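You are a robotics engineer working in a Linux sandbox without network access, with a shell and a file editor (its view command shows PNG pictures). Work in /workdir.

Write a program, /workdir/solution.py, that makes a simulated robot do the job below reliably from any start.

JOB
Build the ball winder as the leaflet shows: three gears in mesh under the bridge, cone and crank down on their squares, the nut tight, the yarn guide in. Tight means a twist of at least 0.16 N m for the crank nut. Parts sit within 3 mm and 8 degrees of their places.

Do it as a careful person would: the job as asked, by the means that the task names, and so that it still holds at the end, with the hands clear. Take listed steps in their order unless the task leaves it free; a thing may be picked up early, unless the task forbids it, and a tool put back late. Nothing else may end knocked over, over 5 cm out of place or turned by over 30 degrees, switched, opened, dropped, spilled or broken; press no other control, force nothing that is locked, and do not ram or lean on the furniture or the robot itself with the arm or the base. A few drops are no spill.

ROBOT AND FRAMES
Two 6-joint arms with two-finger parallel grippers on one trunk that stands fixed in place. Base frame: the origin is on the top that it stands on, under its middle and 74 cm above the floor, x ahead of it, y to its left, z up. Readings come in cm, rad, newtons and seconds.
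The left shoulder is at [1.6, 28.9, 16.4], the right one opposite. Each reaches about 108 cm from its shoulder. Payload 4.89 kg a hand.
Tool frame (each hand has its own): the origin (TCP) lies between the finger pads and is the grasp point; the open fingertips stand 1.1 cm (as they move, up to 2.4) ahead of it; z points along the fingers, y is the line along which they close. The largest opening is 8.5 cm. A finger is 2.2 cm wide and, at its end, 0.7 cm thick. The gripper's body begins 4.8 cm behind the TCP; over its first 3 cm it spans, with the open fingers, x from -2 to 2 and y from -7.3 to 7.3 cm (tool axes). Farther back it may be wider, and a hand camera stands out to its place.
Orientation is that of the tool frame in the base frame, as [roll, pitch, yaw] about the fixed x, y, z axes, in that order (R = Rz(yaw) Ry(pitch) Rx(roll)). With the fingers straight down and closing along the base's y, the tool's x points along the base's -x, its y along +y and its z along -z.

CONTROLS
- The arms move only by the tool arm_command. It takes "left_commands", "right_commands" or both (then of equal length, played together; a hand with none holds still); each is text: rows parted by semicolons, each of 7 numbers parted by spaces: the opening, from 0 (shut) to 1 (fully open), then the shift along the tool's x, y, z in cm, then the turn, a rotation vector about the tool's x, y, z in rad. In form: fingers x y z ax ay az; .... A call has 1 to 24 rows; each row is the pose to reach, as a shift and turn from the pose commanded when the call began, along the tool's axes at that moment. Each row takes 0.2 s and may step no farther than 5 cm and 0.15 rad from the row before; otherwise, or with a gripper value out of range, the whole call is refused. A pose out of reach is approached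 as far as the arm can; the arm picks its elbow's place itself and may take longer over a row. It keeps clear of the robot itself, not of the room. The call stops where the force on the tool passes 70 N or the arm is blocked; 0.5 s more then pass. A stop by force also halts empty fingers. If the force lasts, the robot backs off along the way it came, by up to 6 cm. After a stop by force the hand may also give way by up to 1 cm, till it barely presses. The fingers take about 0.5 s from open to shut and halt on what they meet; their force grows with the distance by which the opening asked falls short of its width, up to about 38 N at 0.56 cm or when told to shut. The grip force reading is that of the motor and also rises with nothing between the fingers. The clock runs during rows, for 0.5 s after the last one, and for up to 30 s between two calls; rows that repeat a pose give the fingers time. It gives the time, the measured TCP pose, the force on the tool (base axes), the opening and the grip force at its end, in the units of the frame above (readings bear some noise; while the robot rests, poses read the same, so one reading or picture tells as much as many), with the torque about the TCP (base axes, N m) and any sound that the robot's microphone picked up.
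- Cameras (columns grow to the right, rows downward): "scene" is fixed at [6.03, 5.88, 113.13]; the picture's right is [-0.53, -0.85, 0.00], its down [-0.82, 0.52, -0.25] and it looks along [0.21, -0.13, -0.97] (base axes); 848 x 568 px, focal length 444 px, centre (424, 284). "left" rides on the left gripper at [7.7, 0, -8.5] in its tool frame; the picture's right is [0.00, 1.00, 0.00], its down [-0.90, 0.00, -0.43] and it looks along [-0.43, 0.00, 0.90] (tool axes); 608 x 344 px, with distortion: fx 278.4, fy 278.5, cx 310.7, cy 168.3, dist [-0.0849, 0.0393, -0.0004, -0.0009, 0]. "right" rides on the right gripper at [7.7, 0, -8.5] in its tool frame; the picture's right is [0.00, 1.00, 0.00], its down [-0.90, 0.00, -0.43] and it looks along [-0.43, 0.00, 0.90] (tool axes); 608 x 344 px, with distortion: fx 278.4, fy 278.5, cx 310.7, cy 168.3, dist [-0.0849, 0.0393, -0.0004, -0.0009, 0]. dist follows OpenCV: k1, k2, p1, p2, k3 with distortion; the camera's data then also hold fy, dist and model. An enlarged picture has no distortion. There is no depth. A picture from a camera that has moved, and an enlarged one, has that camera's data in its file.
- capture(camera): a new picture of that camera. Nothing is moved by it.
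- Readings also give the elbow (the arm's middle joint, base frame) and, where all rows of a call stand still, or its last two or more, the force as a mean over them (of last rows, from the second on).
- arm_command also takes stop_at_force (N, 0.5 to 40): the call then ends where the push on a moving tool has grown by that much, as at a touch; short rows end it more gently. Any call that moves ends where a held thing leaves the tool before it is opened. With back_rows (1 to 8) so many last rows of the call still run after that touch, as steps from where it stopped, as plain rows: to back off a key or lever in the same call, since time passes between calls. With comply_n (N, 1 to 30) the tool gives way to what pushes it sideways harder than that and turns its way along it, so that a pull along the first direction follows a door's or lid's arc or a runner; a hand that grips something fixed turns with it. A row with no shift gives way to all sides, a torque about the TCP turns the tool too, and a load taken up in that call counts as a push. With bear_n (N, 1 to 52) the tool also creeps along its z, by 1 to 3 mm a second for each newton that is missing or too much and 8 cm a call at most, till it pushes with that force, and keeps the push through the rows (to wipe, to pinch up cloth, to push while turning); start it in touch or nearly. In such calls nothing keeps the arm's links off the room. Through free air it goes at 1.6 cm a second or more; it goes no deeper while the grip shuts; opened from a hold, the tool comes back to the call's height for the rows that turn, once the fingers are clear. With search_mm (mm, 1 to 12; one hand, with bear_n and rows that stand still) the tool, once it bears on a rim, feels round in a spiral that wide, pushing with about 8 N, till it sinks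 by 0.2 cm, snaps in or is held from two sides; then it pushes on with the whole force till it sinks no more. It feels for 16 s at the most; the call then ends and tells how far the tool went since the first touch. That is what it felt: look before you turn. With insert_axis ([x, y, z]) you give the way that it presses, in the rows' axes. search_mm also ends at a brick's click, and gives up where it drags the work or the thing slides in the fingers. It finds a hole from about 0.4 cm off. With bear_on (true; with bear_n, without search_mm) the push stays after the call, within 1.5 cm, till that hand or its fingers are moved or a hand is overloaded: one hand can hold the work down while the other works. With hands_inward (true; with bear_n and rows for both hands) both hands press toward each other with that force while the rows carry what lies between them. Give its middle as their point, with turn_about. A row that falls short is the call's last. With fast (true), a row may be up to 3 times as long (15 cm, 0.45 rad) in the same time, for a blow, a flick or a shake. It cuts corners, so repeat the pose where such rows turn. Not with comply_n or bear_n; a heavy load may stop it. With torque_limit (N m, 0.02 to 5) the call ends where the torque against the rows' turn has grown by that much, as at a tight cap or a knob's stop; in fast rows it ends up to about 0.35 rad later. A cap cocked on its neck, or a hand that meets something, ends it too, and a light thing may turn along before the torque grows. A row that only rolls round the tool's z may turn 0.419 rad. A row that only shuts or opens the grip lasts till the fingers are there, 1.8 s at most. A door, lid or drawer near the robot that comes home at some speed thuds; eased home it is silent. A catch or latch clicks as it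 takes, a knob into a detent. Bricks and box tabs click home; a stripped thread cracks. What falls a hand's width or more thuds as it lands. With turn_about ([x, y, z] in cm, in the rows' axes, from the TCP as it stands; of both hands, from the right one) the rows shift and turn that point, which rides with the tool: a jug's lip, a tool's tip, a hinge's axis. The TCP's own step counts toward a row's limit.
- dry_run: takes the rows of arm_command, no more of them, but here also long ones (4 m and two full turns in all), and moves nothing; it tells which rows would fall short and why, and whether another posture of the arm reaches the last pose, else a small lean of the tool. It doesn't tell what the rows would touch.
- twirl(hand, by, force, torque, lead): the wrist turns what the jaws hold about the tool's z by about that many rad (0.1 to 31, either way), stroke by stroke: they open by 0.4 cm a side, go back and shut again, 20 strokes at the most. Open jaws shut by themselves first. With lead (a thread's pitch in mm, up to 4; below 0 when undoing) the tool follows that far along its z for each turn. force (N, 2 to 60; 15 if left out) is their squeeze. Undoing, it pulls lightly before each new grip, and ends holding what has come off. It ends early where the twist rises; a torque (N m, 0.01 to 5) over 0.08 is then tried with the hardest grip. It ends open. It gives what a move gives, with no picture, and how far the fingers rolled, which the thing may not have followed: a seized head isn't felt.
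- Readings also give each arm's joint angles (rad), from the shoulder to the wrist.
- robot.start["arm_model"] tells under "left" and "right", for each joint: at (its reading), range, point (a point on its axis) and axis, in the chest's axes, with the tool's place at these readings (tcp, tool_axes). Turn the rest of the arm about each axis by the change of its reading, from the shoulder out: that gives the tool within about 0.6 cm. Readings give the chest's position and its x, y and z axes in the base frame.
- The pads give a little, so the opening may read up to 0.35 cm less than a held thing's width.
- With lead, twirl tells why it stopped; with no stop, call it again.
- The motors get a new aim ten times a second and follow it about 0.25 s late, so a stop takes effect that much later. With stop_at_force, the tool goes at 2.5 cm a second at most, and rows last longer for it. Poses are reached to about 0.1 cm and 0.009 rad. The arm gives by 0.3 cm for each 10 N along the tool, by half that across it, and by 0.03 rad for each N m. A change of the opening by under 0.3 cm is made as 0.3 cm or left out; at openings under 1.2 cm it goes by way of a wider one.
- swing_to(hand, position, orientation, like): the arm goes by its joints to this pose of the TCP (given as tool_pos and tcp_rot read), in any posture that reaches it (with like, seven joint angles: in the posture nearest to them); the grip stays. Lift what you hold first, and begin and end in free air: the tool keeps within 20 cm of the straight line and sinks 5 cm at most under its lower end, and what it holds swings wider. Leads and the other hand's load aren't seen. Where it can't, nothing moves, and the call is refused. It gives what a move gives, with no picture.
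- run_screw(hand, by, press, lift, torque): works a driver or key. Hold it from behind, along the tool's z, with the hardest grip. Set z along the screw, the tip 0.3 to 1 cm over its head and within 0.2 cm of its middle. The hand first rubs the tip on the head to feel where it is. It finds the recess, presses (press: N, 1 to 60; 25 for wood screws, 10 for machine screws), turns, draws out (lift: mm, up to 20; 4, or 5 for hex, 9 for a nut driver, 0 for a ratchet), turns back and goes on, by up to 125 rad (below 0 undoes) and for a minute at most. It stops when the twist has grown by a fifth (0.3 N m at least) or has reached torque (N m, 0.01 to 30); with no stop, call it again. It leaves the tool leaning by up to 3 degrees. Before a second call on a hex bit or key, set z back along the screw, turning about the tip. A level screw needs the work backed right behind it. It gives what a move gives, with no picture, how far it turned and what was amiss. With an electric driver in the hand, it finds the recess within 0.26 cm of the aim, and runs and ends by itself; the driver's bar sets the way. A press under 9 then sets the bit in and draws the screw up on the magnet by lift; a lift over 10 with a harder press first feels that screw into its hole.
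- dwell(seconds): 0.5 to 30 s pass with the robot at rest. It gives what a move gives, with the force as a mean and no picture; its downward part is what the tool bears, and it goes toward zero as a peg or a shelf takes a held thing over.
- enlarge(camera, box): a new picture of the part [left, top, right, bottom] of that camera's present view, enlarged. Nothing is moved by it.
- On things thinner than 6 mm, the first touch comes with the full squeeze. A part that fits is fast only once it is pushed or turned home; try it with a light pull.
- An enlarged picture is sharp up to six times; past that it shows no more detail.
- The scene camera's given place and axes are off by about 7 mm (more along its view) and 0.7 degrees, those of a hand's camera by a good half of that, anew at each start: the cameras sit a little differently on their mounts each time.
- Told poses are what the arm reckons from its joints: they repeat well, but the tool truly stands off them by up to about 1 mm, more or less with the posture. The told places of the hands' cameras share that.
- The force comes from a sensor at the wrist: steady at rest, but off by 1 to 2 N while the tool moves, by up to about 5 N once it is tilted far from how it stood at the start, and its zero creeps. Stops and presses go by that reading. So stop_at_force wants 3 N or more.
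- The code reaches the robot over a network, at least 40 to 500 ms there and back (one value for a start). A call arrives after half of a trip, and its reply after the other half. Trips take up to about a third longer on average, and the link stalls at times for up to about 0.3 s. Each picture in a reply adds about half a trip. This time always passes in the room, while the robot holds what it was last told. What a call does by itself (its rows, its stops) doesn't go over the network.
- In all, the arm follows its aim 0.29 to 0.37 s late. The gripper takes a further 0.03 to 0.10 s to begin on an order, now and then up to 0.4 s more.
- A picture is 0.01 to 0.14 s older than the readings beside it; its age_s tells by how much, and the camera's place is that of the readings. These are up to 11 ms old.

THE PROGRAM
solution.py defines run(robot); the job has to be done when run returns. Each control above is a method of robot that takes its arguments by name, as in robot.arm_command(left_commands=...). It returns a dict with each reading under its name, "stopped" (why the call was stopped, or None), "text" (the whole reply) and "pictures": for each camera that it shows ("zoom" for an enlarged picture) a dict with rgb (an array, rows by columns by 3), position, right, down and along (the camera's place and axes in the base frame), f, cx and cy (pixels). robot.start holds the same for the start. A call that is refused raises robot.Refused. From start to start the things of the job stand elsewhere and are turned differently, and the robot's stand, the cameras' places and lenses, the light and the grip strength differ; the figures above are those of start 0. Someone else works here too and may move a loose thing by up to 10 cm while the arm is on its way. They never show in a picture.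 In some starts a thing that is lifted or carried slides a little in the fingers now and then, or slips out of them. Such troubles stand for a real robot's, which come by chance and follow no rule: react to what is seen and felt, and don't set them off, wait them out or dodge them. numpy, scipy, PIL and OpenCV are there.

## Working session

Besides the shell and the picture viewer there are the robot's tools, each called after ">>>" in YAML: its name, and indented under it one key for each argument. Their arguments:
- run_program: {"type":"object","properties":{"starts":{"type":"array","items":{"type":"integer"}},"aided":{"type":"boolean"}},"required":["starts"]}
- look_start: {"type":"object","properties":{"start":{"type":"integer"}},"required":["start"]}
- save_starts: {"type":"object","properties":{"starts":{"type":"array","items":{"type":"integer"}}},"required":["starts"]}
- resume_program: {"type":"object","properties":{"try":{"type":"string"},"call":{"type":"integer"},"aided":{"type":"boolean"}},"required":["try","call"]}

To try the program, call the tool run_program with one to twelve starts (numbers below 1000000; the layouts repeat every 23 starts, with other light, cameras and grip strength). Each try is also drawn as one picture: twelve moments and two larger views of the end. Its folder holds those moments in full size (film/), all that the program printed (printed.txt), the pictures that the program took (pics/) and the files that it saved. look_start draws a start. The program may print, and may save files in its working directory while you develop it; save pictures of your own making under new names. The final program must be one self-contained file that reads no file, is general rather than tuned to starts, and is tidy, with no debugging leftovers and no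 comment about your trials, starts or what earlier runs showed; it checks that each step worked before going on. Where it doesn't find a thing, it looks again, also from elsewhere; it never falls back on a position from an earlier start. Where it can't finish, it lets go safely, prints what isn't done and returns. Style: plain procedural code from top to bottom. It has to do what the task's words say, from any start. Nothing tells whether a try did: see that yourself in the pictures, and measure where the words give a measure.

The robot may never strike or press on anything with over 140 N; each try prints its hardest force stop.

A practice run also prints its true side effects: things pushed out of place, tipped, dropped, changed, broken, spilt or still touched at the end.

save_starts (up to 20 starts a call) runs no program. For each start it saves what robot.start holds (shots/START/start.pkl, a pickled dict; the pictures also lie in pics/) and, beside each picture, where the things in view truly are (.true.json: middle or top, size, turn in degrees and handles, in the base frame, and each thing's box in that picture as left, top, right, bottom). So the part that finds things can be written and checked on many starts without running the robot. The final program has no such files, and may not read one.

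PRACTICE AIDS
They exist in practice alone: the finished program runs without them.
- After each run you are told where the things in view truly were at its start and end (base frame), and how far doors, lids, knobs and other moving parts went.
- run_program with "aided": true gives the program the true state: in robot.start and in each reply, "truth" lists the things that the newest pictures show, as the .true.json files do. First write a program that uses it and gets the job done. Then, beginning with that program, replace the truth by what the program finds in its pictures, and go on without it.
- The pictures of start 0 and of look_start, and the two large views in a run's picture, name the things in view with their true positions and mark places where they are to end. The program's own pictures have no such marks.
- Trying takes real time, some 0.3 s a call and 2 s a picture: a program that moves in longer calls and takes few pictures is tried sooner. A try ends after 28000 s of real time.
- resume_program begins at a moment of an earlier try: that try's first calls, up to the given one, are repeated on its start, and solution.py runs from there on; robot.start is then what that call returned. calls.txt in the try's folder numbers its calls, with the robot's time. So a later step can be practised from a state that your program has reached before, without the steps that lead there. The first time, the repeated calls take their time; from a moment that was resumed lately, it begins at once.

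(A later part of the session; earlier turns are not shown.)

```bash
cd /workdir && cat src/d_arm.py src/e_room.py src/f_find.py
```

```text
# ---------------------------------------------------------------- the arms

HANDS = ("left", "right")
SIDE = dict(left=1.0, right=-1.0)
OTHER = dict(left="right", right="left")
WIDEST = 8.5
CAMERA = pose((7.7, 0, -8.5), np.array([[0, -0.9028, -0.43], [1, 0, 0], [0, -0.43, 0.9028]]))


def down(yaw=0.0, lean=0.0):
    """Fingers down. At yaw 0 the camera is on the robot's side; a lean swings the fingers toward the camera."""
    return spin(yaw) @ turn((0, 1, 0), 180 + lean)


def tool_pose(cell, hand):
    now = cell["now"]
    return pose(now[hand + "_tool_pos"], Rotation.from_euler("xyz", now[hand + "_tcp_rot"]).as_matrix())


def read_arm(start, hand):
    model, chest = start["arm_model"][hand], np.array(start["chest position"])
    real = [k for k, (low, high) in enumerate(model["range"]) if high > low]
    axes = Rotation.from_matrix(np.array(model["tool_axes"]).T).as_matrix()
    return dict(real=real, at=np.array(model["at"])[real], range=np.array(model["range"])[real],
                point=np.array(model["point"])[real] + chest, axis=np.array([unit(model["axis"][k]) for k in real]),
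                tool=pose(model["tcp"] + chest, axes))


def forward(arm, angles):
    """The tool's pose at these joint angles, and a point on each joint's axis and its direction."""
    R, t, points, axes = np.eye(3), np.zeros(3), [], []
    for point, axis, change in zip(arm["point"], arm["axis"], angles - arm["at"]):
        points.append(R @ point + t)
        axes.append(R @ axis)
        R = R @ cv2.Rodrigues(axis * change)[0]
        t = points[-1] - R @ point
    return pose(t, R) @ arm["tool"], np.array(points), np.array(axes)


def joints_for(arm, goal, seed=None):
    """Joint angles that put the tool at the goal, in the arm's usual posture; None where there are none."""
    angles = np.array(arm["at"] if seed is None else seed)
    for _ in range(30):
        T, points, axes = forward(arm, angles)
        wrist = apply(T, (0, 0, -24.0))
        error = np.r_[(apply(goal, (0, 0, -24.0)) - wrist) / 30, np.cross(T[:3, 2], goal[:3, 2])]
        if np.abs(error).max() < 1e-4:
            roll = np.radians(heading(inv(T) @ goal)) * np.sign(axes[5] @ T[:3, 2])
            angles[5] = wrap(angles[5] + roll, 2 * np.pi)
            return angles if angles[4] > 0.3 else None
        across = axes[:5] - np.outer(axes[:5] @ T[:3, 2], T[:3, 2])
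        rates = np.c_[np.cross(axes[:5], wrist - points[:5]) / 30, across]
        step = np.linalg.solve(rates @ rates.T + 1e-4 * np.eye(5), rates @ error)
        angles[:5] += step * min(1.0, 0.35 / np.abs(step).max())
    return None


def links_of(arm, angles):
    """The arm's links from its foot to the gripper's body: both ends and the radius of each."""
    T, p, _ = forward(arm, angles)
    side = unit(p[1] - p[0])
    return [(p[0] * (1, 1, 0), p[0] + 2 * UP, 6.0), (p[0], p[1] + 2 * side, 6.0), (p[1], p[2] + 13.1 * side, 5.0),
            (p[2] + 2 * side, p[2] + 14 * side, 5.5), (p[2], p[3], 3.8), (p[3] - 3.2 * side, p[4], 4.0),
            (p[4], p[5], 4.0), (p[5], apply(T, (0, 0, -9)), 4.0)]


def between(a, b, part):
    return a @ from_vector(to_vector(inv(a) @ b) * part)


def in_steps(start, goals, length=4.6, angle=0.135):
    """The poses along straight lines through the goals, no farther apart than this."""
    steps = []
    for goal in goals:
        v = to_vector(inv(start) @ goal)
        n = int(max(1, np.ceil(np.linalg.norm(v[:3]) / length), np.ceil(np.linalg.norm(v[3:]) / angle)))
        steps += [start @ from_vector(v * k / n) for k in range(1, n + 1)]
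        start = goal
    return steps


def as_rows(start, poses):
    """The poses as shifts and turns from the start; a turn may run on past half a round."""
    rows = [np.zeros(6)]
    for T in poses:
        v = to_vector(inv(start) @ T)
        rows.append(min(v, v - np.r_[0, 0, 0, 2 * np.pi * unit(v[3:])], key=lambda w: np.linalg.norm(w - rows[-1])))
    return np.array(rows)


def as_commands(hand, rows, width):
    return {hand + "_commands": ";".join(" ".join("%.4f" % v for v in (min(1, width / WIDEST), *row)) for row in rows)}


def take_reply(cell, hand, reply, aimed=None):
    """Keep the readings. The commanded pose is followed as long as the measured one stays with it."""
    cell["now"], cell["moved"] = reply, True
    at = tool_pose(cell, hand)
    off = np.ones(6) if aimed is None or reply["stopped"] else np.abs(to_vector(inv(aimed) @ at))
    cell["aim"][hand] = between(aimed, at, 0.4) if off[:3].max() < 0.1 and off[3:].max() < 0.01 else at
    return reply


def move(cell, hand, goals, width=None, length=4.6, **options):
    """Move the tool along straight lines through the goals. Tells whether it went all the way."""
    if width is not None:
        cell["width"][hand] = min(width, WIDEST)
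    steps = in_steps(cell["aim"][hand], goals, length)
    while steps:
        rows = as_rows(cell["aim"][hand], steps[:24])
        change = np.diff(rows, axis=0)
        fits = (np.linalg.norm(change[:, :3], axis=1) < 4.99) & (np.linalg.norm(change[:, 3:], axis=1) < 0.149)
        count = int(np.cumprod(fits).sum())
        if count == 0:
            return False
        commands = as_commands(hand, rows[1:count + 1], cell["width"][hand])
        try:
            reply = cell["robot"].arm_command(**commands, **options)
        except cell["robot"].Refused:
            return False
        if take_reply(cell, hand, reply, steps[count - 1])["stopped"]:
            return False
        steps = steps[count:]
    return np.linalg.norm(tool_pose(cell, hand)[:3, 3] - goals[-1][:3, 3]) < 0.5


# ---------------------------------------------------------------- room to move in

# The table stands in a corner: how far the walls are behind and to the left of the board's middle.
WALLS = (39.0, 64.0)


def tips_ahead(width):
    """How far the fingertips stand ahead of the TCP at this opening."""
    return np.sqrt(5.75 ** 2 - (width / 2 - 0.55) ** 2) - 3.3


@lru_cache(maxsize=None)
def hand_shape(width):
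    tip, gap = tips_ahead(width), width / 2
    finger = [(1.1, gap, gap + 0.7, tip), (1.1, gap, gap + 1.35, tip - 0.7), (1.1, gap, gap + 1.35, tip - 3.8)]
    links = [(1.4, gap, gap + 1.5, tip - 3.4), (2.0, gap, gap + 2.9, tip - 4.5), (2.0, 1.0, max(6.3, gap + 3), -7.0),
             (2.0, 1.0, max(6.3, gap + 3), -9.0)]
    solids = [np.vstack([rect(x, (outer - inner) / 2, z, 0, side * (outer + inner) / 2) for x, inner, outer, z in part])
              for part in (finger, links) for side in (1, -1)]
    solids += [block(2.0, 3.8, -8.0, -4.8), lathe([(3.9, -7.8), (4.5, -15.0), (4.5, -19.0)], n=12),
               block(1.3, 1.8, -12.8, -8.2, -5.0), block(3.0, 1.0, -14.0, -11.5, 6.0),
               block(1.9, 2.2, -12.5, -7.6, 8.6)]
    return make_shape(solids, spacing=0.8)


def furniture(cell):
    """The table, the camera's mast and the arms' feet; round the board, the leaflet behind and the cloths beside it."""
    solids = [block(200, 200, -10, 0), lathe([(5.2, -1), (5.2, 90)], n=12), block(4.5, 3.2, 6, 12, 4.5)]
    solids += [lathe([(7.8, -1), (7.8, 3), (6.6, 9), (6.6, 23)], *arm["point"][0][:2], 16)
               for arm in cell["arm"].values()]
    if "board" in cell["at"]:
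        leaflet, cloths = np.vstack([rect(11, 27, -1, 28.2), rect(7, 27, 27.5, 32.2)]), block(14, 30, -1, 7, -18, -85)
        solids += [apply(cell["at"]["board"], points) for points in (leaflet, cloths)]
    return [planes_of(points) for points in solids]


def gap_between(shape, T, other, U):
    """About the distance between two things (below 0: they overlap); 3 stands for any wider one."""
    gap = 3.0
    for a, b, relative in ((shape, other, inv(U) @ T), (other, shape, inv(T) @ U)):
        points = apply(relative, a["skin"])
        points = points[((points > b["corners"].min(0) - 3) & (points < b["corners"].max(0) + 3)).all(1)]
        if len(points):
            gap = min(gap, clearance(b["bulk"], points).min())
    return gap


def room_around(cell, shape, T, skip=()):
    gaps = [gap_between(shape, T, SHAPES[name], U) for name, U in cell["at"].items() if name not in skip]
    return min([clearance(cell["furniture"], apply(T, shape["skin"])).min(), *gaps])


def room_for_hand(cell, hand, T, width, skip=()):
    """The free room around the hand at this pose, around its wrist and around what it holds."""
    name, grip = cell["held"].get(hand, (None, None))
    room = room_around(cell, hand_shape(round(width, 1)), T, (name, *skip))
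    room = min(room, clearance(cell["furniture"], apply(T, [(0, 0, -24)]))[0] - 6)
    return min(room, room_around(cell, SHAPES[name], T @ grip, (name, *skip))) if name else room


def sight_blocks(cell, shots, name):
    """The other things that may stand between the cameras and this one."""
    things = dict(cell["at"], **{held: tool_pose(cell, hand) @ grip for hand, (held, grip) in cell["held"].items()})
    return [planes for other, U in things.items() if other != name
            and any(in_picture(s, project(s, apply(U, SHAPES[other]["skin"]))).any() for s in shots)
            for planes in move_planes(U, SHAPES[other]["bulk"][other == "board":])] + cell["furniture"][1:]


def resting(cell, name, spot, R):
    """The pose of a thing that is turned like R and lies on the board or the table with its middle over the spot."""
    shape, R = SHAPES[name], R[:3, :3]
    T = pose(np.r_[spot[:2], 0] - R @ shape["middle"], R)
    if name in ("board", "base"):
        return pose((*T[:2, 3], 0), R)
    corners = apply(T, shape["corners"])
    over = np.abs(apply(inv(cell["at"]["board"]), corners)[:, :2]) < (16, 41) if "board" in cell["at"] else [[True]]
    return shift(0, 0, (BOARD_TOP * np.all(over, 1) - corners[:, 2]).max()) @ T


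def joints_now(cell, hand):
    return np.array(cell["now"][hand + "_joint angles"])[cell["arm"][hand]["real"]]


def balls_of(arm, angles):
    """Balls (x, y, z, radius) that fill the arm, eight to a link, and its hand."""
    ends = np.array([[(*a, radius), (*b, radius)] for a, b, radius in links_of(arm, angles)])
    skin = apply(forward(arm, angles)[0], hand_shape(5.0)["skin"][::6])
    return np.vstack([*np.linspace(ends[:, 0], ends[:, 1], 8, axis=1), np.c_[skin, np.zeros(len(skin))]])


def parking(hand):
    return shift(48, SIDE[hand] * 35, 42) @ down()


def elbow_room(cell, hand, angles, other=None):
    """How far the arm stays from its foot and upper arm, the mast, the walls, the other arm (parked, if not given)
    and the ends of its joints' ranges."""
    own, mast = balls_of(cell["arm"][hand], angles), np.linspace((0, 0, 0, 5), (0, 0, 80, 5), 20)
    other = cell["parked"][OTHER[hand]] if other is None else other
    pairs = (own[40:], own[:24]), (own[16:], np.vstack([mast, other]))
    rooms = [(cdist(a[:, :3], b[:, :3]) - a[:, 3:] - b[:, 3]).min() for a, b in pairs]
    if "board" in cell["at"]:
        rooms.append((WALLS - apply(inv(cell["at"]["board"]), own[:, :3])[:, :2] - own[:, 3:]).min() + 1)
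    return min(*rooms, 35 * ((cell["arm"][hand]["range"] - angles[:, None]) * (-1, 1)).min())


def awkward(cell, hand, T):
    """A cost for the arm's posture at this pose; infinite where it is out of reach."""
    angles = joints_for(cell["arm"][hand], T) if T[2, 2] < -0.4 else None
    room = -1.0 if angles is None else elbow_room(cell, hand, angles)
    if room < 2.5:
        return np.inf
    return (angle_between(T[:3, 2], -UP) / 15 + abs(angles[5]) / 1.5 + 2 * max(0, 4.5 - room) ** 2
            + 8 * max(0, angles[2] - 2.6) + 8 * max(0, 0.9 - angles[2]))


def in_reach(cell, hand, path):
    """Asks the robot whether the arm can follow this path without meeting itself."""
    rows = as_rows(cell["aim"][hand], path)[np.unique(np.linspace(1, len(path), 24).round().astype(int))]
    try:
        return "short" not in cell["robot"].dry_run(**as_commands(hand, rows, cell["width"][hand]))["text"]
    except cell["robot"].Refused:
        return False


def by_joints(arm, a, b):
    """The poses that the tool passes when the joints turn evenly from a to b; None where one is out of reach."""
    first, last, path = joints_for(arm, a), joints_for(arm, b), [a]
    if first is None or last is None:
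        return None
    count = int(np.abs(last - first).max() / 0.01) + 1
    for k in range(1, count):
        T = forward(arm, first + (last - first) * k / count)[0]
        step = to_vector(inv(path[-1]) @ T)
        if np.linalg.norm(step[:3]) > 3.8 or np.linalg.norm(step[3:]) > 0.11:
            path.append(T)
    return [*path, b]


def ways_between(arm, start, goal):
    """Paths from start to goal, the lowest and plainest first: out, up, over by the joints, down and in."""
    ends = [(T, T @ shift(0, 0, -6), shift(*12 * unit((38, 0) - T[:2, 3]), 3) @ T) for T in (start, goal)]
    for (first, last), height in product(product(*ends), (0, 10, 13, 16, 19, 23, 28, 34)):
        if not 0 < height <= min(first[2, 3], last[2, 3]):
            over = by_joints(arm, *(shift(0, 0, max(0, height - T[2, 3])) @ T for T in (first, last)))
            if over:
                path = [start, first, *over, last, goal]
                yield [T for before, T in zip(path, path[1:]) if np.abs(T - before).max() > 1e-6] or [goal]


def arm_room(cell, hand, poses):
    """The arm's elbow room at each of these poses in turn, with the other arm as it stands."""
    angles, other = joints_now(cell, hand), balls_of(cell["arm"][OTHER[hand]], joints_now(cell, OTHER[hand]))
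    for T in poses:
        angles = joints_for(cell["arm"][hand], T, angles)
        yield -np.inf if angles is None else elbow_room(cell, hand, angles, other)


def route(cell, hand, goal, width, then=()):
    """A free way to the goal from which the arm can go on through the further poses. None where there is none."""
    start, asked = cell["aim"][hand], 0
    around = min(room_for_hand(cell, hand, T, width) for T in (start, goal))
    inner, final = arm_room(cell, hand, (start, goal))
    if final < 1.5:
        return None
    inner = min(inner, final)
    for wish, elbow in ((min(1.5, around - 0.2), min(3.5, inner - 0.2)), (min(0.5, around - 0.1), min(2.0, inner - 0.5))):
        for path in ways_between(cell["arm"][hand], start, goal):
            if (asked < 6 and all(room >= elbow for room in arm_room(cell, hand, in_steps(start, path)))
                    and all(room_for_hand(cell, hand, T, width) >= wish for T in in_steps(start, path, 1.5, 0.1))):
                if in_reach(cell, hand, in_steps(start, [*path, *then])):
                    return path
                asked += 1
    return None


def travel(cell, hand, goal, width=None, then=()):
    """Park the other hand and take this one to the goal. Tells whether it got there."""
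    park(cell, OTHER[hand])
    wide = cell["now"][hand + "_width"] if hand in cell["held"] else max(cell["width"][hand], width or 0)
    path = route(cell, hand, goal, wide, then)
    return path is not None and move(cell, hand, path, width, 2.5 if hand in cell["held"] else 4.6)


def park(cell, hand):
    """Take the hand out of the way; where no way is found, it first draws back and up."""
    for _ in range(3):
        if np.abs(cell["aim"][hand] - parking(hand)).max() > 0.5:
            path = route(cell, hand, parking(hand), cell["now"][hand + "_width"])
            move(cell, hand, path or [shift(0, 0, 5) @ cell["aim"][hand] @ shift(0, 0, -2)])


# ---------------------------------------------------------------- finding things

# For each thing: the way in Lab in which its colour stands out, by about how much, and its breadth in cm.
LOOKS = dict(base=((-0.5, -1, -0.4), 20, 9), large=((-0.2, 1, 0), 35, 7), idler=((0, 0, 1), 25, 5),
             small=((-0.2, 0, -1), 40, 3.5), bridge=((0.2, 0.6, 0.8), 10, 5), cone=((1, -0.1, -0.8), 12, 8),
             crank=((-1, 0.5, -0.1), 22, 3.5), nut=((-1, -0.2, -0.4), 28, 2.8), guide=((-0.1, 0.6, 0.8), 10, 2.8))
PALE = ("bridge", "cone", "guide")
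# After how many degrees about its own axis a thing looks alike, the steps in which to try that turn while it stands
# and while it leans, and in how many directions to lean it.
REPEATS = dict(base=(360, 4, 4, 1), large=(15, 5, 7.5, 30), idler=(20, 5, 10, 24), small=(36, 9, 12, 24),
               bridge=(360, 4, 5, 10), cone=(1, 1, 1, 48), crank=(360, 10, 12, 12), nut=(22.5, 11.25, 11.25, 24),
               guide=(180, 15, 45, 48))
LEANS = (12, 24, 36, 50, 65, 80, 90, 105, 120, 135, 150, 165)
FLAT = (0, 0, 1e5, 1e6, 1e6, 0)
GRID = np.stack(np.broadcast_arrays(*np.meshgrid(np.arange(2, 66, 0.4), np.arange(-62, 62, 0.4)), 2.0), -1)


def new_shot(cell, picture, hand):
    axes = Rotation.from_matrix(np.array([picture[k] for k in ("right", "down", "along")]).T).as_matrix()
    told, lab = pose(picture["position"], axes), cv2.cvtColor(picture["rgb"].astype(np.float32) / 255, cv2.COLOR_RGB2Lab)
    shot = dict(rgb=picture["rgb"], lab=cv2.GaussianBlur(lab, (0, 0), 0.8), f=picture["f"], cx=picture["cx"],
                cy=picture["cy"], hand=hand, tool=tool_pose(cell, hand), told=told, pose=told @ cell["mount"][hand])
    fingers = hand_shape(round(cell["now"][hand + "_width"], 1))["bulk"][:5]
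    links = [grown(link[:2], link[2]) for h in HANDS for link in links_of(cell["arm"][h], joints_now(cell, h))[1:3]]
    links = [planes_of(points) for points in links if in_picture(shot, project(shot, points)).any()]
    return dict(shot, hiding=move_planes(shot["tool"], fingers) + links)


def guesses_at(cell, name, spot, leans):
    """Poses in which the thing may lie at this spot with these leans. The bridge looks alike from both sides."""
    period, fine, coarse, count = REPEATS[name]
    guesses = []
    for lean in (lean for lean in leans if lean <= 90 or name != "bridge"):
        ways = np.linspace(0, 2 * np.pi, 1 + int(count * np.sin(np.radians(lean)) + 0.5), endpoint=False)
        raised = shift(0, 0, 0 if lean else dict(bridge=0.8, guide=0.4).get(name, 0))
        guesses += [raised @ resting(cell, name, spot, turn((np.cos(a), np.sin(a), 0), lean) @ spin(yaw))
                    for a, yaw in product(ways, np.arange(0, period, coarse if lean % 180 else fine))]
    return guesses


def in_shadow(solids, shot):
    """Which places of the search grid the picture shows with one of the solids before them or just behind."""
    eye, hidden = shot["pose"][:3, 3], np.zeros(GRID.shape[:2], bool)
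    floor = eye + (GRID - eye) * eye[2] / (eye[2] - GRID[0, 0, 2])
    for row in range(0, len(GRID), 10):
        ends = floor[row:row + 10].reshape(-1, 3)
        hidden[row:row + 10] = crosses([p - (0, 0, 0, 0.3) for p in solids], ends, eye[None]).reshape(-1, GRID.shape[1])
    return hidden


def peaks(contrast, free, breadth, count):
    peak = free & (contrast > 0.25) & (contrast == cv2.dilate(contrast, np.ones((int(breadth * 4) + 1,) * 2)))
    return list(GRID[peak][np.argsort(-contrast[peak])[:count]])


def likely_spots(cell, name, shot):
    """Places where the picture has a patch of about this thing's colour and breadth, or a knot of unknown edges."""
    way, usual, breadth = LOOKS[name]
    uv, known = project(shot, GRID), np.zeros(shot["rgb"].shape[:2], np.uint8)
    if "free" not in shot:
        shot["free"] = in_picture(shot, uv) & ~in_shadow(shot["hiding"] + cell["furniture"][1:], shot)
    for other, T in cell["at"].items():
        known |= silhouette(SHAPES[other], T, shot) if other not in (name, "board") else 0
    free = shot["free"] & (sample(cv2.dilate(known, np.ones((5, 5))), uv) == 0)
    if not free.any():
        return []
    value = sample(shot["lab"], uv) @ unit(way).astype(np.float32)
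    value = np.where(free, value - np.median(value[free]), 0) + 128
    around = cv2.medianBlur(np.clip(value, 0, 255).astype(np.uint8), int(breadth * 4) * 2 + 1)
    contrast = cv2.GaussianBlur((value - around) * free, (0, 0), breadth * 0.55) / usual
    spots = peaks(contrast, free, breadth, 7 if breadth < 5 else 2)
    if name in PALE:
        steep = sum((cv2.Sobel(shot["lab"], -1, *way) / 8) ** 2 for way in ((1, 0), (0, 1))).sum(2)
        edges = sample(cv2.GaussianBlur(steep / (steep + 8), (0, 0), 1.2), uv)
        free = cv2.erode(np.uint8(free), np.ones((5, 5))) > 0
        spots += peaks(cv2.GaussianBlur(edges * free, (0, 0), breadth * 1.0) / 0.4, free, breadth, 5)
    return spots


def silhouette(shape, T, shot):
    mask = np.zeros(shot["rgb"].shape[:2], np.uint8)
    for lump in shape["lumps"]:
        outline = cv2.convexHull(np.round(project(shot, apply(T, lump)) * 8).astype(np.int32))
        cv2.fillConvexPoly(mask, outline, 1, shift=3)
    return mask


def standing_out(name, T, shot):
    """How well the colours inside and around the thing's outline bear it out, from 0 to 1."""
    way, usual, _ = LOOKS[name]
    mask = silhouette(SHAPES[name], T, shot)
    band = 0.3 * shot["f"] / np.linalg.norm(T[:3, 3] - shot["pose"][:3, 3])
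    away = cv2.distanceTransform(1 - mask, cv2.DIST_L2, 3)
    inside, outside = shot["lab"][mask > 0], shot["lab"][(away > band) & (away < 3 * band)]
    if len(inside) < 30 or len(outside) < 30:
        return 0.0
    step = np.median(inside, 0) - np.median(outside, 0)
    cut = (np.median(outside, 0) + step / 2) @ unit(way)
    sorted_right = (inside @ unit(way) > cut).mean() + (outside @ unit(way) < cut).mean() - 1
    return max(0.0, sorted_right) * np.clip(step @ unit(way) / usual, 0, 1) * max(0.0, unit(step) @ unit(way)) ** 2


def sightings(cell, name, shots):
    """Where the wide pictures may show this thing: (merit, pose), the likeliest first."""
    shape, seen = SHAPES[name], []
    for shot in shots:
        others = sight_blocks(cell, [shot], name)
        for spot in likely_spots(cell, name, shot):
            radius = dict(base=9.0, bridge=8.0, cone=4.0, crank=3.5, guide=3.5).get(name, 2.0)
            guesses = guesses_at(cell, name, spot, [0])
            rating, T = best_matches(shape, guesses, shot, radius, max(0.25, radius / 14), others)[0]
            seen.append((rating * max(standing_out(name, T, shot), rating * (name in PALE)), T))
    places = []
    for merit, T in sorted(seen, key=lambda sighting: -sighting[0]):
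        same = [place for place in places
                if np.linalg.norm((apply(place[1], shape["middle"]) - apply(T, shape["middle"]))[:2]) < 3]
        if same:
            same[0][0] += 0.2 * merit
        else:
            places.append([merit, T])
    return sorted(places, key=lambda place: -place[0])


def find_board(cell, shots):
    """The board is the big sheet under the winder's base."""
    shape, best = SHAPES["board"], []
    for shot in shots:
        guesses = [pose(cell["at"]["base"][:3, 3]) @ spin(yaw) @ shift(8) for yaw in range(-12, 13, 2)]
        best.append(best_matches(shape, guesses, shot, 12, 0.5, cell["furniture"][1:])[0][1])
    fits = [fit_edges(shape, T, shots, (0.8, 0.4), FLAT, cell["furniture"][1:]) for T in best]
    return max(fits, key=lambda T: edge_support(shape, T, shots, cell["furniture"][1:]))
```

```bash
cd /workdir && cat src/g_look.py src/h_task.py
```

```text
# ---------------------------------------------------------------- looking

# The share of its edges that a close picture has to bear out before a thing counts as seen.
SUPPORT = dict(base=0.3, large=0.33, idler=0.33, small=0.33, bridge=0.33, crank=0.36, nut=0.3, cone=0.3, guide=0.33)


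def take(cell, hand, name=None, T=None, margin=1.0):
    """A picture from this hand: of its whole view, or enlarged round the place where a thing should be."""
    if cell["moved"]:
        cell["now"], cell["moved"] = cell["robot"].dwell(seconds=0.5), False
    lens = cell["robot"].start["pictures"][hand]
    size = np.array(lens["rgb"].shape[1::-1], float)
    middle, half = size / 2, size / 2
    if name:
        q = apply(inv(tool_pose(cell, hand) @ CAMERA @ cell["mount"][hand]) @ T, SHAPES[name]["corners"])
        uv = np.clip(q[:, :2] / np.maximum(q[:, 2:], 1.0) * lens["f"] * 0.97 + (lens["cx"], lens["cy"]), 0, size)
        half = size * np.clip(((np.ptp(uv, axis=0) / 2 + margin * lens["f"] / q[:, 2].mean()) / size).max(), 0.09, 0.5)
        middle = np.clip((uv.min(0) + uv.max(0)) / 2, half, size - half)
    reply = cell["robot"].enlarge(camera=hand, box=[int(round(v)) for v in (*(middle - half), *(middle + half))])
    return new_shot(cell, reply["pictures"]["zoom"], hand)


def view_pose(target, distance, yaw, lean):
    """The tool's pose from which its camera has the target a little below the fingers."""
    R = down(yaw, lean)
    return pose(target - apply(R, CAMERA[:3, 3] + distance * unit((-0.28, 0, 1)))) @ R


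def look_at(cell, hand, name, T, avoid=(), margin=2.0):
    """A picture of a thing and this margin round it, from well above and not from the ways to avoid.

    None if the arm can't get there."""
    target, views = apply(T, SHAPES[name]["middle"]), []
    distance = 14 + 0.5 * SHAPES[name]["size"] + 1.5 * margin
    for yaw, lean, more in product(range(-180, 180, 30), (-25, -10, 0, 15, 30, 45), (0, 6)):
        goal = view_pose(target, distance + more, yaw, lean)
        angles, way = joints_for(cell["arm"][hand], goal), apply(goal, CAMERA[:3, 3]) - target
        if angles is not None and all(angle_between(way, other) > 22 for other in avoid):
            slant = abs(angle_between(way, UP) - 30 * (name == "guide" and tilt_of(T) < 30 and margin < 8))
            cost = np.abs(angles - joints_now(cell, hand)).max() + slant / 20 + more / 6
            views.append((cost + abs(yaw) / (60 if name == "bridge" else 200), goal, angles))
    blocks = [planes for other, U in cell["at"].items() if other not in (name, "board", "base") and margin < 8
              for planes in move_planes(U, SHAPES[other]["bulk"])] + cell["furniture"][1:]
    tries = 0
    for _, goal, angles in sorted(views, key=lambda view: view[0]):
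        eye = apply(goal, CAMERA[:3, 3])
        arms = np.vstack([balls_of(cell["arm"][hand], angles)[:24], cell["parked"][OTHER[hand]]])
        free = (cdist(np.linspace(target, eye, 12), arms[:, :3]) - arms[:, 3]).min() > 1.5
        if (tries < 6 and free and elbow_room(cell, hand, angles) > 3.5 and room_for_hand(cell, hand, goal, WIDEST) > 2
                and not crosses(blocks, target[None], eye[None])[0]):
            if travel(cell, hand, goal, WIDEST):
                return take(cell, hand, name, T, margin)
            tries += 1
    return None


def survey(cell, hand, sweep=0):
    """Wide pictures of this hand's side of the table: of the far part, then of the near one."""
    shots = []
    x, y, z, yaw = [(34, 24, 44, 0), (38, 33, 42, 10), (38, 10, 40, -15)][sweep % 3]
    for lean in (8, 35):
        R = down(SIDE[hand] * yaw, lean)
        if travel(cell, hand, pose(np.array([x, SIDE[hand] * y, z]) - apply(R, CAMERA[:3, 3])) @ R, WIDEST):
            shots.append(take(cell, hand))
    return shots


def camera_misses(v, base, seen):
    """By how many pixels the base is missed if the camera sits off by v[:6] and the base stands off by v[6:]."""
    T = shift(*v[6:8]) @ base @ spin(v[8])
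    misses = [project(dict(shot, pose=shot["told"] @ from_vector(v)), apply(T, points)) - uv for shot, points, uv in seen]
    return np.r_[np.concatenate(misses).ravel(), v[:3] * (6, 6, 2), v[3:6] * 250]


def calibrate(cell, hand):
    """Find how the camera really sits on this hand, and which way round the winder's base stands, from pictures of
    the base taken all round it. Tells whether they agree."""
    shape, rough, shots, trials = SHAPES["base"], cell["at"]["base"], [], []
    for yaw, lean in ((50, 0), (0, 12), (-50, 0)):
        if travel(cell, hand, view_pose(apply(rough, (0, 0, 3)), 27, SIDE[hand] * yaw, lean), WIDEST):
            shots.append(take(cell, hand, "base", rough, 1.5))
    for base in (rough, rough @ spin(180)):
        seen, total = [], 0.0
        for shot in shots:
            guesses = [shift(0, 0, z) @ base @ spin(yaw) for yaw in (-3, 0, 3) for z in np.arange(-2.4, 2.5, 0.6)]
            fits = [refined("base", T, [shot], (), (0.5, 0.3, 0.2, 0.1, 0.1))
                    for _, T in best_matches(shape, guesses, shot, 3.0, 0.2)[:2]]
            support, T = max(fits, key=lambda fit: fit[0])
            if support > SUPPORT["base"]:
                points = visible_edges(shape, T, shot, most=60)[0]
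                seen.append((shot, points, project(shot, apply(T, points))))
                total += support
        trials.append((total, base, seen))
    _, base, seen = max(trials, key=lambda trial: trial[0])
    if len(seen) < 2:
        return False
    fit = least_squares(camera_misses, np.zeros(9), x_scale=[1, 1, 1, 0.03, 0.03, 0.03, 1, 1, 3], args=(base, seen))
    if np.sqrt(np.mean(fit.fun ** 2)) > 1.5:
        return False
    cell["mount"][hand], cell["at"]["base"] = from_vector(fit.x), shift(*fit.x[6:8]) @ base @ spin(fit.x[8])
    return True


def refined(name, T, shots, others, slack=(0.3, 0.2, 0.1, 0.06)):
    """Fit the thing from this pose on: (support, pose). A gear is tried turned on by parts of a tooth and, for its
    square, by whole teeth."""
    shape = SHAPES[name]
    T = fit_edges(shape, T, shots, slack, others=others)
    if name in TEETH:
        pitch = 360 / TEETH[name]
        T = max((T @ spin(pitch * k / 6) for k in range(-2, 4)), key=lambda U: edge_support(shape, U, shots, others))
        T = fit_edges(shape, T, shots, slack[-2:], others=others)
        options = [T @ spin(pitch * k) for k in range(dict(large=6, idler=1, small=5)[name])]
        T = max(options, key=lambda U: edge_support(SQUARE, U, shots, others))
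    return edge_support(shape, T, shots, others), T


def likely(cell, name, T, shots, others, support):
    """Whether the thing could really be there: in view, of the right colour, and resting on something."""
    skin = apply(T, SHAPES[name]["skin"])
    shown = [shot for shot in shots if in_picture(shot, project(shot, skin)).mean() > 0.8
             and crosses(others + shot["hiding"], skin + 0.2 * UP, shot["pose"][None, :3, 3]).mean() < 0.5]
    plain = name in PALE or support > 1.6 * SUPPORT[name]
    return (any(plain or standing_out(name, T, shot) > 0.08 for shot in shown)
            and room_around(cell, SHAPES[name], T, [name]) < 0.7)


def above_ground(cell, name, T, shot):
    """The pose, drawn toward the camera if it would reach into the board or the table."""
    middle, eye = apply(T, SHAPES[name]["middle"]), shot["pose"][:3, 3]
    sunk = max(0.0, resting(cell, name, middle, T)[2, 3] - T[2, 3])
    return pose((eye - middle) * sunk / max(1.0, eye[2] - middle[2])) @ T


def unlike(shape, matches, count):
    """The best of the matches, without those that are much like a better one."""
    kept, marks = [], shape["middle"] + np.array([(0, 0, 0), 2 * UP, shape["longest"] * shape["size"] / 2])
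    for _, T in matches:
        if len(kept) < count and all(np.abs(apply(T, marks) - apply(U, marks))[:, :2].max() > 0.7 for U in kept):
            kept.append(T)
    return kept


def locate(cell, name, shots, near, radius=2.0):
    """Find a thing that lies within the radius of this pose, in any posture, also on the winder: (support, pose)."""
    shape, others = SHAPES[name], sight_blocks(cell, shots, name)
    shot = dict(shots[-1], known=[(SHAPES[other], U, sight_blocks(cell, shots, other))
                                  for other, U in cell["at"].items() if other != name])
    spot, fits = apply(near, shape["middle"]), [(0.0, 0.0, near)]
    by_base = (np.abs(apply(inv(cell["at"]["base"]), spot)[:2]) - (4.8, 13)).max() < radius + 1
    spot = on_level(shot, project(shot, spot), 2.5)[0]
    for leans in ((0, 180), LEANS):
        guesses = guesses_at(cell, name, spot, leans)
        matches = best_matches(shape, guesses, shot, radius + shape["size"] / 12, 0.1 + shape["size"] / 80,
                               levels=(0, 1.6, 3.6, 5.8) if by_base else (0,))
        level = [next((T for _, T in matches if abs(tilt_of(T) - lean) < 1), near) for lean in (0, 180, 90)]
        seated = [seat for seat in [nearest_seat(cell, name, near)] if np.hypot(*(seat - near)[:2, 3]) < radius + 1]
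        for T in unlike(shape, matches, 10) + level[2:] if leans == LEANS else [near, *level[:2], *seated]:
            T = above_ground(cell, name, fit_edges(shape, T, [shot], (0.5, 0.3)), shot)
            support, T = refined(name, T, [shot], others)
            if len(shots) > 1:
                support, T = refined(name, T, shots, others, (0.5, 0.3, 0.2, 0.1, 0.06))
            raised = above_ground(cell, name, T, shot)
            if raised[2, 3] < T[2, 3] + 1 and likely(cell, name, raised, shots, others, support):
                fits.append((edge_evidence(shape, T, shots, others), support, raised))
        _, support, T = max(fits, key=lambda fit: fit[0])
        if support > 1.5 * SUPPORT[name] and abs(wrap(tilt_of(T), 180)) < 3:
            break
    return support, T


def either_look(cell, name, near, shots, margin):
    """A picture of a place from the nearer hand or else the other, from another way than those taken so far."""
    ways = [shot["pose"][:3, 3] - apply(near, SHAPES[name]["middle"]) for shot in shots]
    first, second = sorted(HANDS, key=lambda hand: -SIDE[hand] * near[1, 3])
    return look_at(cell, first, name, near, ways, margin) or look_at(cell, second, name, near, ways, margin)


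def confirm(cell, name, near):
    """Look at a place from close by, from two ways if in doubt. Gives the pictures if the thing is there."""
    shots, support, T = [], 0.0, near
    for _ in range(2):
        shot = either_look(cell, name, T, shots, 2.0)
        if shot is None:
            break
        shots.append(shot)
        support, T = locate(cell, name, shots, T)
        if support < 0.7 * SUPPORT[name] or (support > 1.4 * SUPPORT[name] and tilt_of(T) < 3):
            break
    if support < SUPPORT[name]:
        return None
    cell["at"][name] = T
    return shots


def search_near(cell, name, near):
    """Search the ground all round a place, from two ways if need be. Gives close pictures of the thing, or None."""
    shots, found = [], None
    while len(shots) < 2 and not found:
        shots.append(either_look(cell, name, near, shots, 11.0))
        if shots[-1] is None:
            break
        support, T = locate(cell, name, shots[-1:], near, 13.0)
        found = confirm(cell, name, T) if support > 0.7 * SUPPORT[name] else None
    return found


def look_for(cell, name):
    """Find the thing where it was last seen, or near there, or anywhere on the table. Gives close pictures, or None."""
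    last = cell["at"].pop(name, None)
    shots = None if last is None or cell["lost"] else confirm(cell, name, last)
    cell["lost"] = False
    if last is not None and not shots:
        shots = search_near(cell, name, last)
    for sweep in range(3):
        if shots:
            break
        wide = [shot for hand in HANDS for shot in survey(cell, hand, sweep)]
        places = sightings(cell, name, wide)
        if last is not None:
            places.sort(key=lambda place: -place[0] / (15 + np.linalg.norm(place[1][:2, 3] - last[:2, 3])))
        shots = next(filter(None, (confirm(cell, name, T) for _, T in places[:3])), None)
        if places and not shots:
            shots = search_near(cell, name, places[min(sweep, len(places) - 1)][1])
    return shots


def follow_base(cell, shots):
    """Measure the winder's base again; what sits on it goes along. Tells whether it was seen."""
    shape, old, others = SHAPES["base"], cell["at"]["base"], sight_blocks(cell, shots, "base")
    stiff = (30, 30, 150, 3e4, 3e4, 300)
    T = fit_edges(shape, old, shots, (0.2, 0.1, 0.1), stiff, others)
    support = edge_support(shape, T, shots, others)
    for radius, step in ((3.0, 0.2), (11.0, 0.35)):
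        if support < 1.3 * SUPPORT["base"]:
            guesses = [old @ spin(yaw) for yaw in range(-30, 31, 2)]
            U = best_matches(shape, guesses, shots[-1], radius, step, others)[0][1]
            U = fit_edges(shape, U, shots, (0.4, 0.2, 0.1, 0.1), stiff, others)
            support, T = max((support, T), (edge_support(shape, U, shots, others), U), key=lambda fit: fit[0])
    if support > SUPPORT["base"]:
        for name in ("base", *cell["done"]):
            cell["at"][name] = pose(T[:3, 3]) @ spin(heading(T)) @ inv(old) @ cell["at"][name]
    return support > SUPPORT["base"]


# ---------------------------------------------------------------- taking hold

# Where a part may be held: x and y of the place, the least height there, the height that the fingertips keep above,
# the part's width, the step between the turns of the hand (and the first turn), how far past the place the fingertips
# reach, and the greatest lean with which the part can be fitted (below 0: it has to be taken anew for that).
HOLDS = dict(large=[(0, 0, 2.6, 1.35, 2.2, (15, 0), 1.2, 40)],
             idler=[(0, 0, 1.9, 1.3, 2.2, (15, 0), 0.6, 30)],
             small=[(0, 0, 2.6, 1.35, 2.2, (15, 0), 1.2, 30)],
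             bridge=[(0, y, 0.5, -9, 3.78, (180, 90), 0.8, 20) for y in (-0.5, 1.5, -2.5)],
             crank=[(2.2, 0, 0.8, 0.3, 2.6, (180, 0), 0.5, 20), (5.04, 0, 3.2, 1.5, 1.62, (15, 0), 1.0, -1)],
             nut=[(0, 0, 1.2, 0.3, 2.82, (22.5, 0), 0.9, 0)],
             cone=[(0, 0, 5.6, 2.0, 3.75, (15, 0), 1.1, 20)],
             guide=[(0, 0, 7.2, 0, 1.2, (180, 0), 1.0, 50), (0, 0, 5.5, 0, 1.38, (180, 90), 0.3, 50),
                    *[(0, y, 5.5, 0, 1.38, (180, 90), 0, 50) for y in (0.45, -0.45, 0.7, -0.7)],
                    *[(x, 0, 5.5, 0, 1.2, (180, 0), 0, 50) for x in (0.45, -0.45)]])
BACK = 6.5


def grasps(name):
    """All ways to hold the part: the tool's pose in the part's frame, the width, and a cost."""
    found = []
    for rank, (x, y, height, floor, width, (step, first), depth, most) in enumerate(HOLDS[name]):
        for lean in (0, *(s * a for a in (10, 20, 30, 40, 50, 60, 75, 90) for s in (1, -1))):
            a = np.radians(abs(lean))
            z = max(height, floor + depth * np.cos(a) + 1.1 * np.sin(a))
            for yaw in np.arange(first, first + 360, step):
                T = shift(x, y, z) @ down(yaw, lean) @ shift(0, 0, depth - tips_ahead(width))
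                fits = abs(lean) <= most
                found.append(dict(pose=T, width=width, fits=fits, cost=abs(lean) / 12 + 0.5 * rank + 8 * (not fits)))
    return found


def squeezed(points):
    """Of points in the fingertips' frame: the width and the middle of what the pads meet, and how skew it sits.

    None if they get no hold on it."""
    inside = points[(np.abs(points[:, 0]) < 1.1) & (np.abs(points[:, 2] + 1.8) < 1.8)]
    firm = inside[(np.abs(inside[:, 0]) < 0.9) & (inside[:, 2] < -0.2)]
    if len(firm) == 0:
        return None
    low, high = inside[:, 1].min(), inside[:, 1].max()
    touched = firm[firm[:, 1] < low + 0.12, ::2], firm[firm[:, 1] > high - 0.12, ::2]
    if not (all(map(len, touched)) and 0.8 < high - low < 7.8):
        return None
    return high - low, (low + high) / 2, cdist(*touched).min() / (high - low)


def pinches(name, now):
    """Ways to just pinch the part as it lies, so as to put it down better.

    The fingers close level or along one of the part's axes, round its middle or on its nearest edge."""
    points, found = apply(now, SHAPES[name]["point"]), []
    places = dict(bridge=[(0, y, 0.45) for y in (0, -5, 5)], guide=[(0, 0, 5.5)]).get(name, [HOLDS[name][0][:3]])
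    first = np.degrees(np.arctan2(*now[1::-1, 2])) if 20 < tilt_of(now) < 160 else heading(now)
    axes = [spin(first + yaw)[:3, 1] for yaw in range(0, 360, 15)]
    axes += [axis for axis in (*now[:3, :3].T, *-now[:3, :3].T) if 0.15 < abs(axis[2]) < 0.9]
    for place, axis, lean in product(places, axes, range(-60, 61, 15)):
        along = unit(axis * axis[2] - UP)
        hand = pose(apply(now, place), np.c_[np.cross(axis, along), axis, along]) @ turn((0, 1, 0), lean)
        across = apply(inv(hand), points)
        edge = across[np.abs(across[:, 0]) < 1.1, 2].min(initial=0) + 1.3
        for depth, floor in [(1.1, 0.3), (1.1, 0.3 + BOARD_TOP), (0.45, 0.3)] + [(edge, 0.3)] * int(edge < 0):
            tips = hand @ shift(0, 0, depth)
            tips = shift(0, 0, max(0, floor - tips[2, 3] + 1.1 * abs(tips[2, 0]))) @ tips
            width, middle, skew = squeezed(apply(inv(tips), points)) or (0, 0, np.inf)
            if skew < 0.5:
                found.append(dict(pose=inv(now) @ tips @ shift(0, middle, -tips_ahead(width)), width=width, fits=False,
                                  cost=15 + 15 * skew - 2 * depth + abs(place[1]) / 2))
    return found


def seats(cell, name):
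    """The poses in which the part sits right on the winder, each with a cost."""
    base, at = cell["at"]["base"], cell["at"]
    turned = {other: heading(inv(base) @ at[other]) for other in ("large", "idler", "small") if other in cell["done"]}
    if name in ("idler", "small"):
        mate = "large" if name == "idler" else "idler"
        first = 90 - (0.5 + (90 + turned[mate]) * TEETH[mate] / 360) * 360 / TEETH[name]
        return [(0, base @ shift(0, AXLES[name], 2.4) @ spin(first + 360 * k / TEETH[name])) for k in range(TEETH[name])]
    if name == "crank":
        ways = [turned["large"] + 90 * k for k in range(4)]
        return [(abs(wrap(way - 180)) / 6, base @ shift(0, AXLES["large"], 6.0) @ spin(way)) for way in ways]
    y, z, first, step = dict(large=(AXLES["large"], 2.4, 0, 90), bridge=(sum(DOWELS) / 2, 5.0, 0, 360),
                             nut=(AXLES["large"], THREAD_START, 0, 22.5), cone=(AXLES["small"], 6.0, 0, 15),
                             guide=(SOCKET, 2.54, 0, 180))[name]
    return [(0, base @ shift(0, y, z) @ spin(first + way)) for way in np.arange(0, 360, step)]


def places_for(cell, hand, name, grasp, targets):
    """Those of the target poses at which this hand can let go of the part, about the best first: (cost, pose)."""
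    hand_open, queue = hand_shape(round(min(WIDEST, grasp["width"] + 0.9), 1)), []
    for number, (cost, T) in enumerate(targets):
        tool = T @ grasp["pose"]
        if apply(tool, hand_open["corners"])[:, 2].min() > BOARD_TOP + 0.1:
            heappush(queue, (cost + (180 - tilt_of(tool)) / 15 + 0.5, number, False))
    while queue and queue[0][0] < np.inf:
        cost, number, rated = heappop(queue)
        own, T = targets[number]
        tool = T @ grasp["pose"]
        if not rated:
            heappush(queue, (own + awkward(cell, hand, tool), number, True))
        elif (all(room_around(cell, hand_open, tool @ shift(0, 0, -back), [name]) > 0.1 for back in (0, 3))
              and awkward(cell, hand, shift(0, 0, 8) @ tool) < np.inf):
            yield cost, T


def free_spot(cell, hand, name):
    """The handiest place on the board that has room for the part."""
    shape = SHAPES[name]
    spots = [apply(cell["at"]["board"], (x, y, 0)) for x in range(-11, 12, 2) for y in range(-36, 37, 3)]
    spots.sort(key=lambda spot: np.linalg.norm(spot[:2] - (38, SIDE[hand] * 19)))
    reach = max(5.5 if name == "guide" else 4.0, np.hypot(*(shape["corners"] - shape["middle"]).T[:2]).max())
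    free = make_shape([lathe([(reach + 1.5, 1.2), (reach + 1.5, 5)], n=12)], spacing=0.7)
    return max(spots, key=lambda spot: min(0.0, room_around(cell, free, pose(spot), [name]) - 0.25))


def rests(cell, name, grasp, spot):
    """Poses in which the part can be put down at the spot, to be taken anew: each with a cost.

    The nearer to upright the better. The guide can't stand, and is best laid down with its eye to the left; the crank
    is best turned as it is to be fitted."""
    turns = [np.eye(4)] + [down(0, lean) @ inv(grasp["pose"]) for lean in range(-60, 61, 15)]
    poses = [shift(0, 0, 0.25) @ resting(cell, name, spot, spin(yaw) @ R) for R in turns for yaw in range(0, 360, 45)]
    return [(angle_between(T[:3, 2], (0, 1, 0) if name == "guide" else UP) / 6
             + (name == "crank") * angle_between(T[:3, 0], (-1, 0, 0)) / 60, T) for T in poses]


def worked_out(cell, name, grasp, spot):
    """The plan for taking the part with this grasp, with what it costs besides the grasp; None if there is no room."""
    now, hand, width = cell["at"][name], grasp["hand"], grasp["width"]
    tool = now @ grasp["pose"]
    ready, openings = tool @ shift(0, 0, -BACK), []
    if gap_between(hand_shape(round(width + 0.4, 1)), tool, SHAPES[name], now) < 0:
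        return None
    for extra in (1.8, 0.9):
        hand_open = hand_shape(round(min(WIDEST, width + extra), 1))
        rooms = [room_around(cell, hand_open, tool @ shift(0, 0, -back), [name]) for back in (0, 0.7, 2.5, 4.5)]
        if rooms[0] > 0.12 and min(rooms[1:]) > 0.2:
            openings.append((4 * max(0, 0.8 - min(rooms[1:])) + 1.8 - extra, width + extra))
    wide = [w for w in (min(WIDEST, width + 4), min(WIDEST, width + 1.8))
            if openings and room_around(cell, hand_shape(round(w, 1)), ready) > 0.7]
    worst = max(awkward(cell, hand, T) for T in (ready, shift(0, 0, 3.5) @ tool)) if wide else np.inf
    for direct in (True, False)[not grasp["fits"]:] if worst < np.inf else ():
        targets = seats(cell, name) if direct else rests(cell, name, grasp, spot)
        for cost, _ in places_for(cell, hand, name, grasp, targets):
            cost += max(0, worst - grasp["posture"]) + min(openings)[0] + 8 * (grasp["fits"] and not direct)
            return dict(grasp, direct=direct, wide=wide[0], opening=min(openings)[1], ready=ready, cost=cost)
    return None


def plans_for(cell, name):
    """Ways to take the part from where it lies, about the best first; those like one already tried come later.

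    Each is worked out, in two stages, only when its cost so far is the least."""
    now, queue = cell["at"][name], []
    spots = {hand: free_spot(cell, hand, name) for hand in HANDS}
    for number, (hand, grasp) in enumerate(product(HANDS, grasps(name) + pinches(name, now))):
        tool = now @ grasp["pose"]
        tried = sum(np.abs(T - tool)[:3, :3].max() < 0.3 and np.abs(T - tool).max() < 3 for T in cell["tried"])
        cost = grasp["cost"] + max(0, -SIDE[hand] * now[1, 3] / 8) + 2 * tried
        heappush(queue, (cost, number, dict(grasp, hand=hand)))
    while queue and queue[0][0] < np.inf:
        cost, number, plan = heappop(queue)
        if "posture" not in plan:
            plan["posture"] = awkward(cell, plan["hand"], now @ plan["pose"])
            heappush(queue, (cost + plan["posture"], number, plan))
        elif "ready" not in plan:
            plan = worked_out(cell, name, plan, spots[plan["hand"]])
            if plan:
                plan["cost"] += cost
                heappush(queue, (0.85 * plan["cost"] - 0.3, number, plan))
        else:
            yield plan
```

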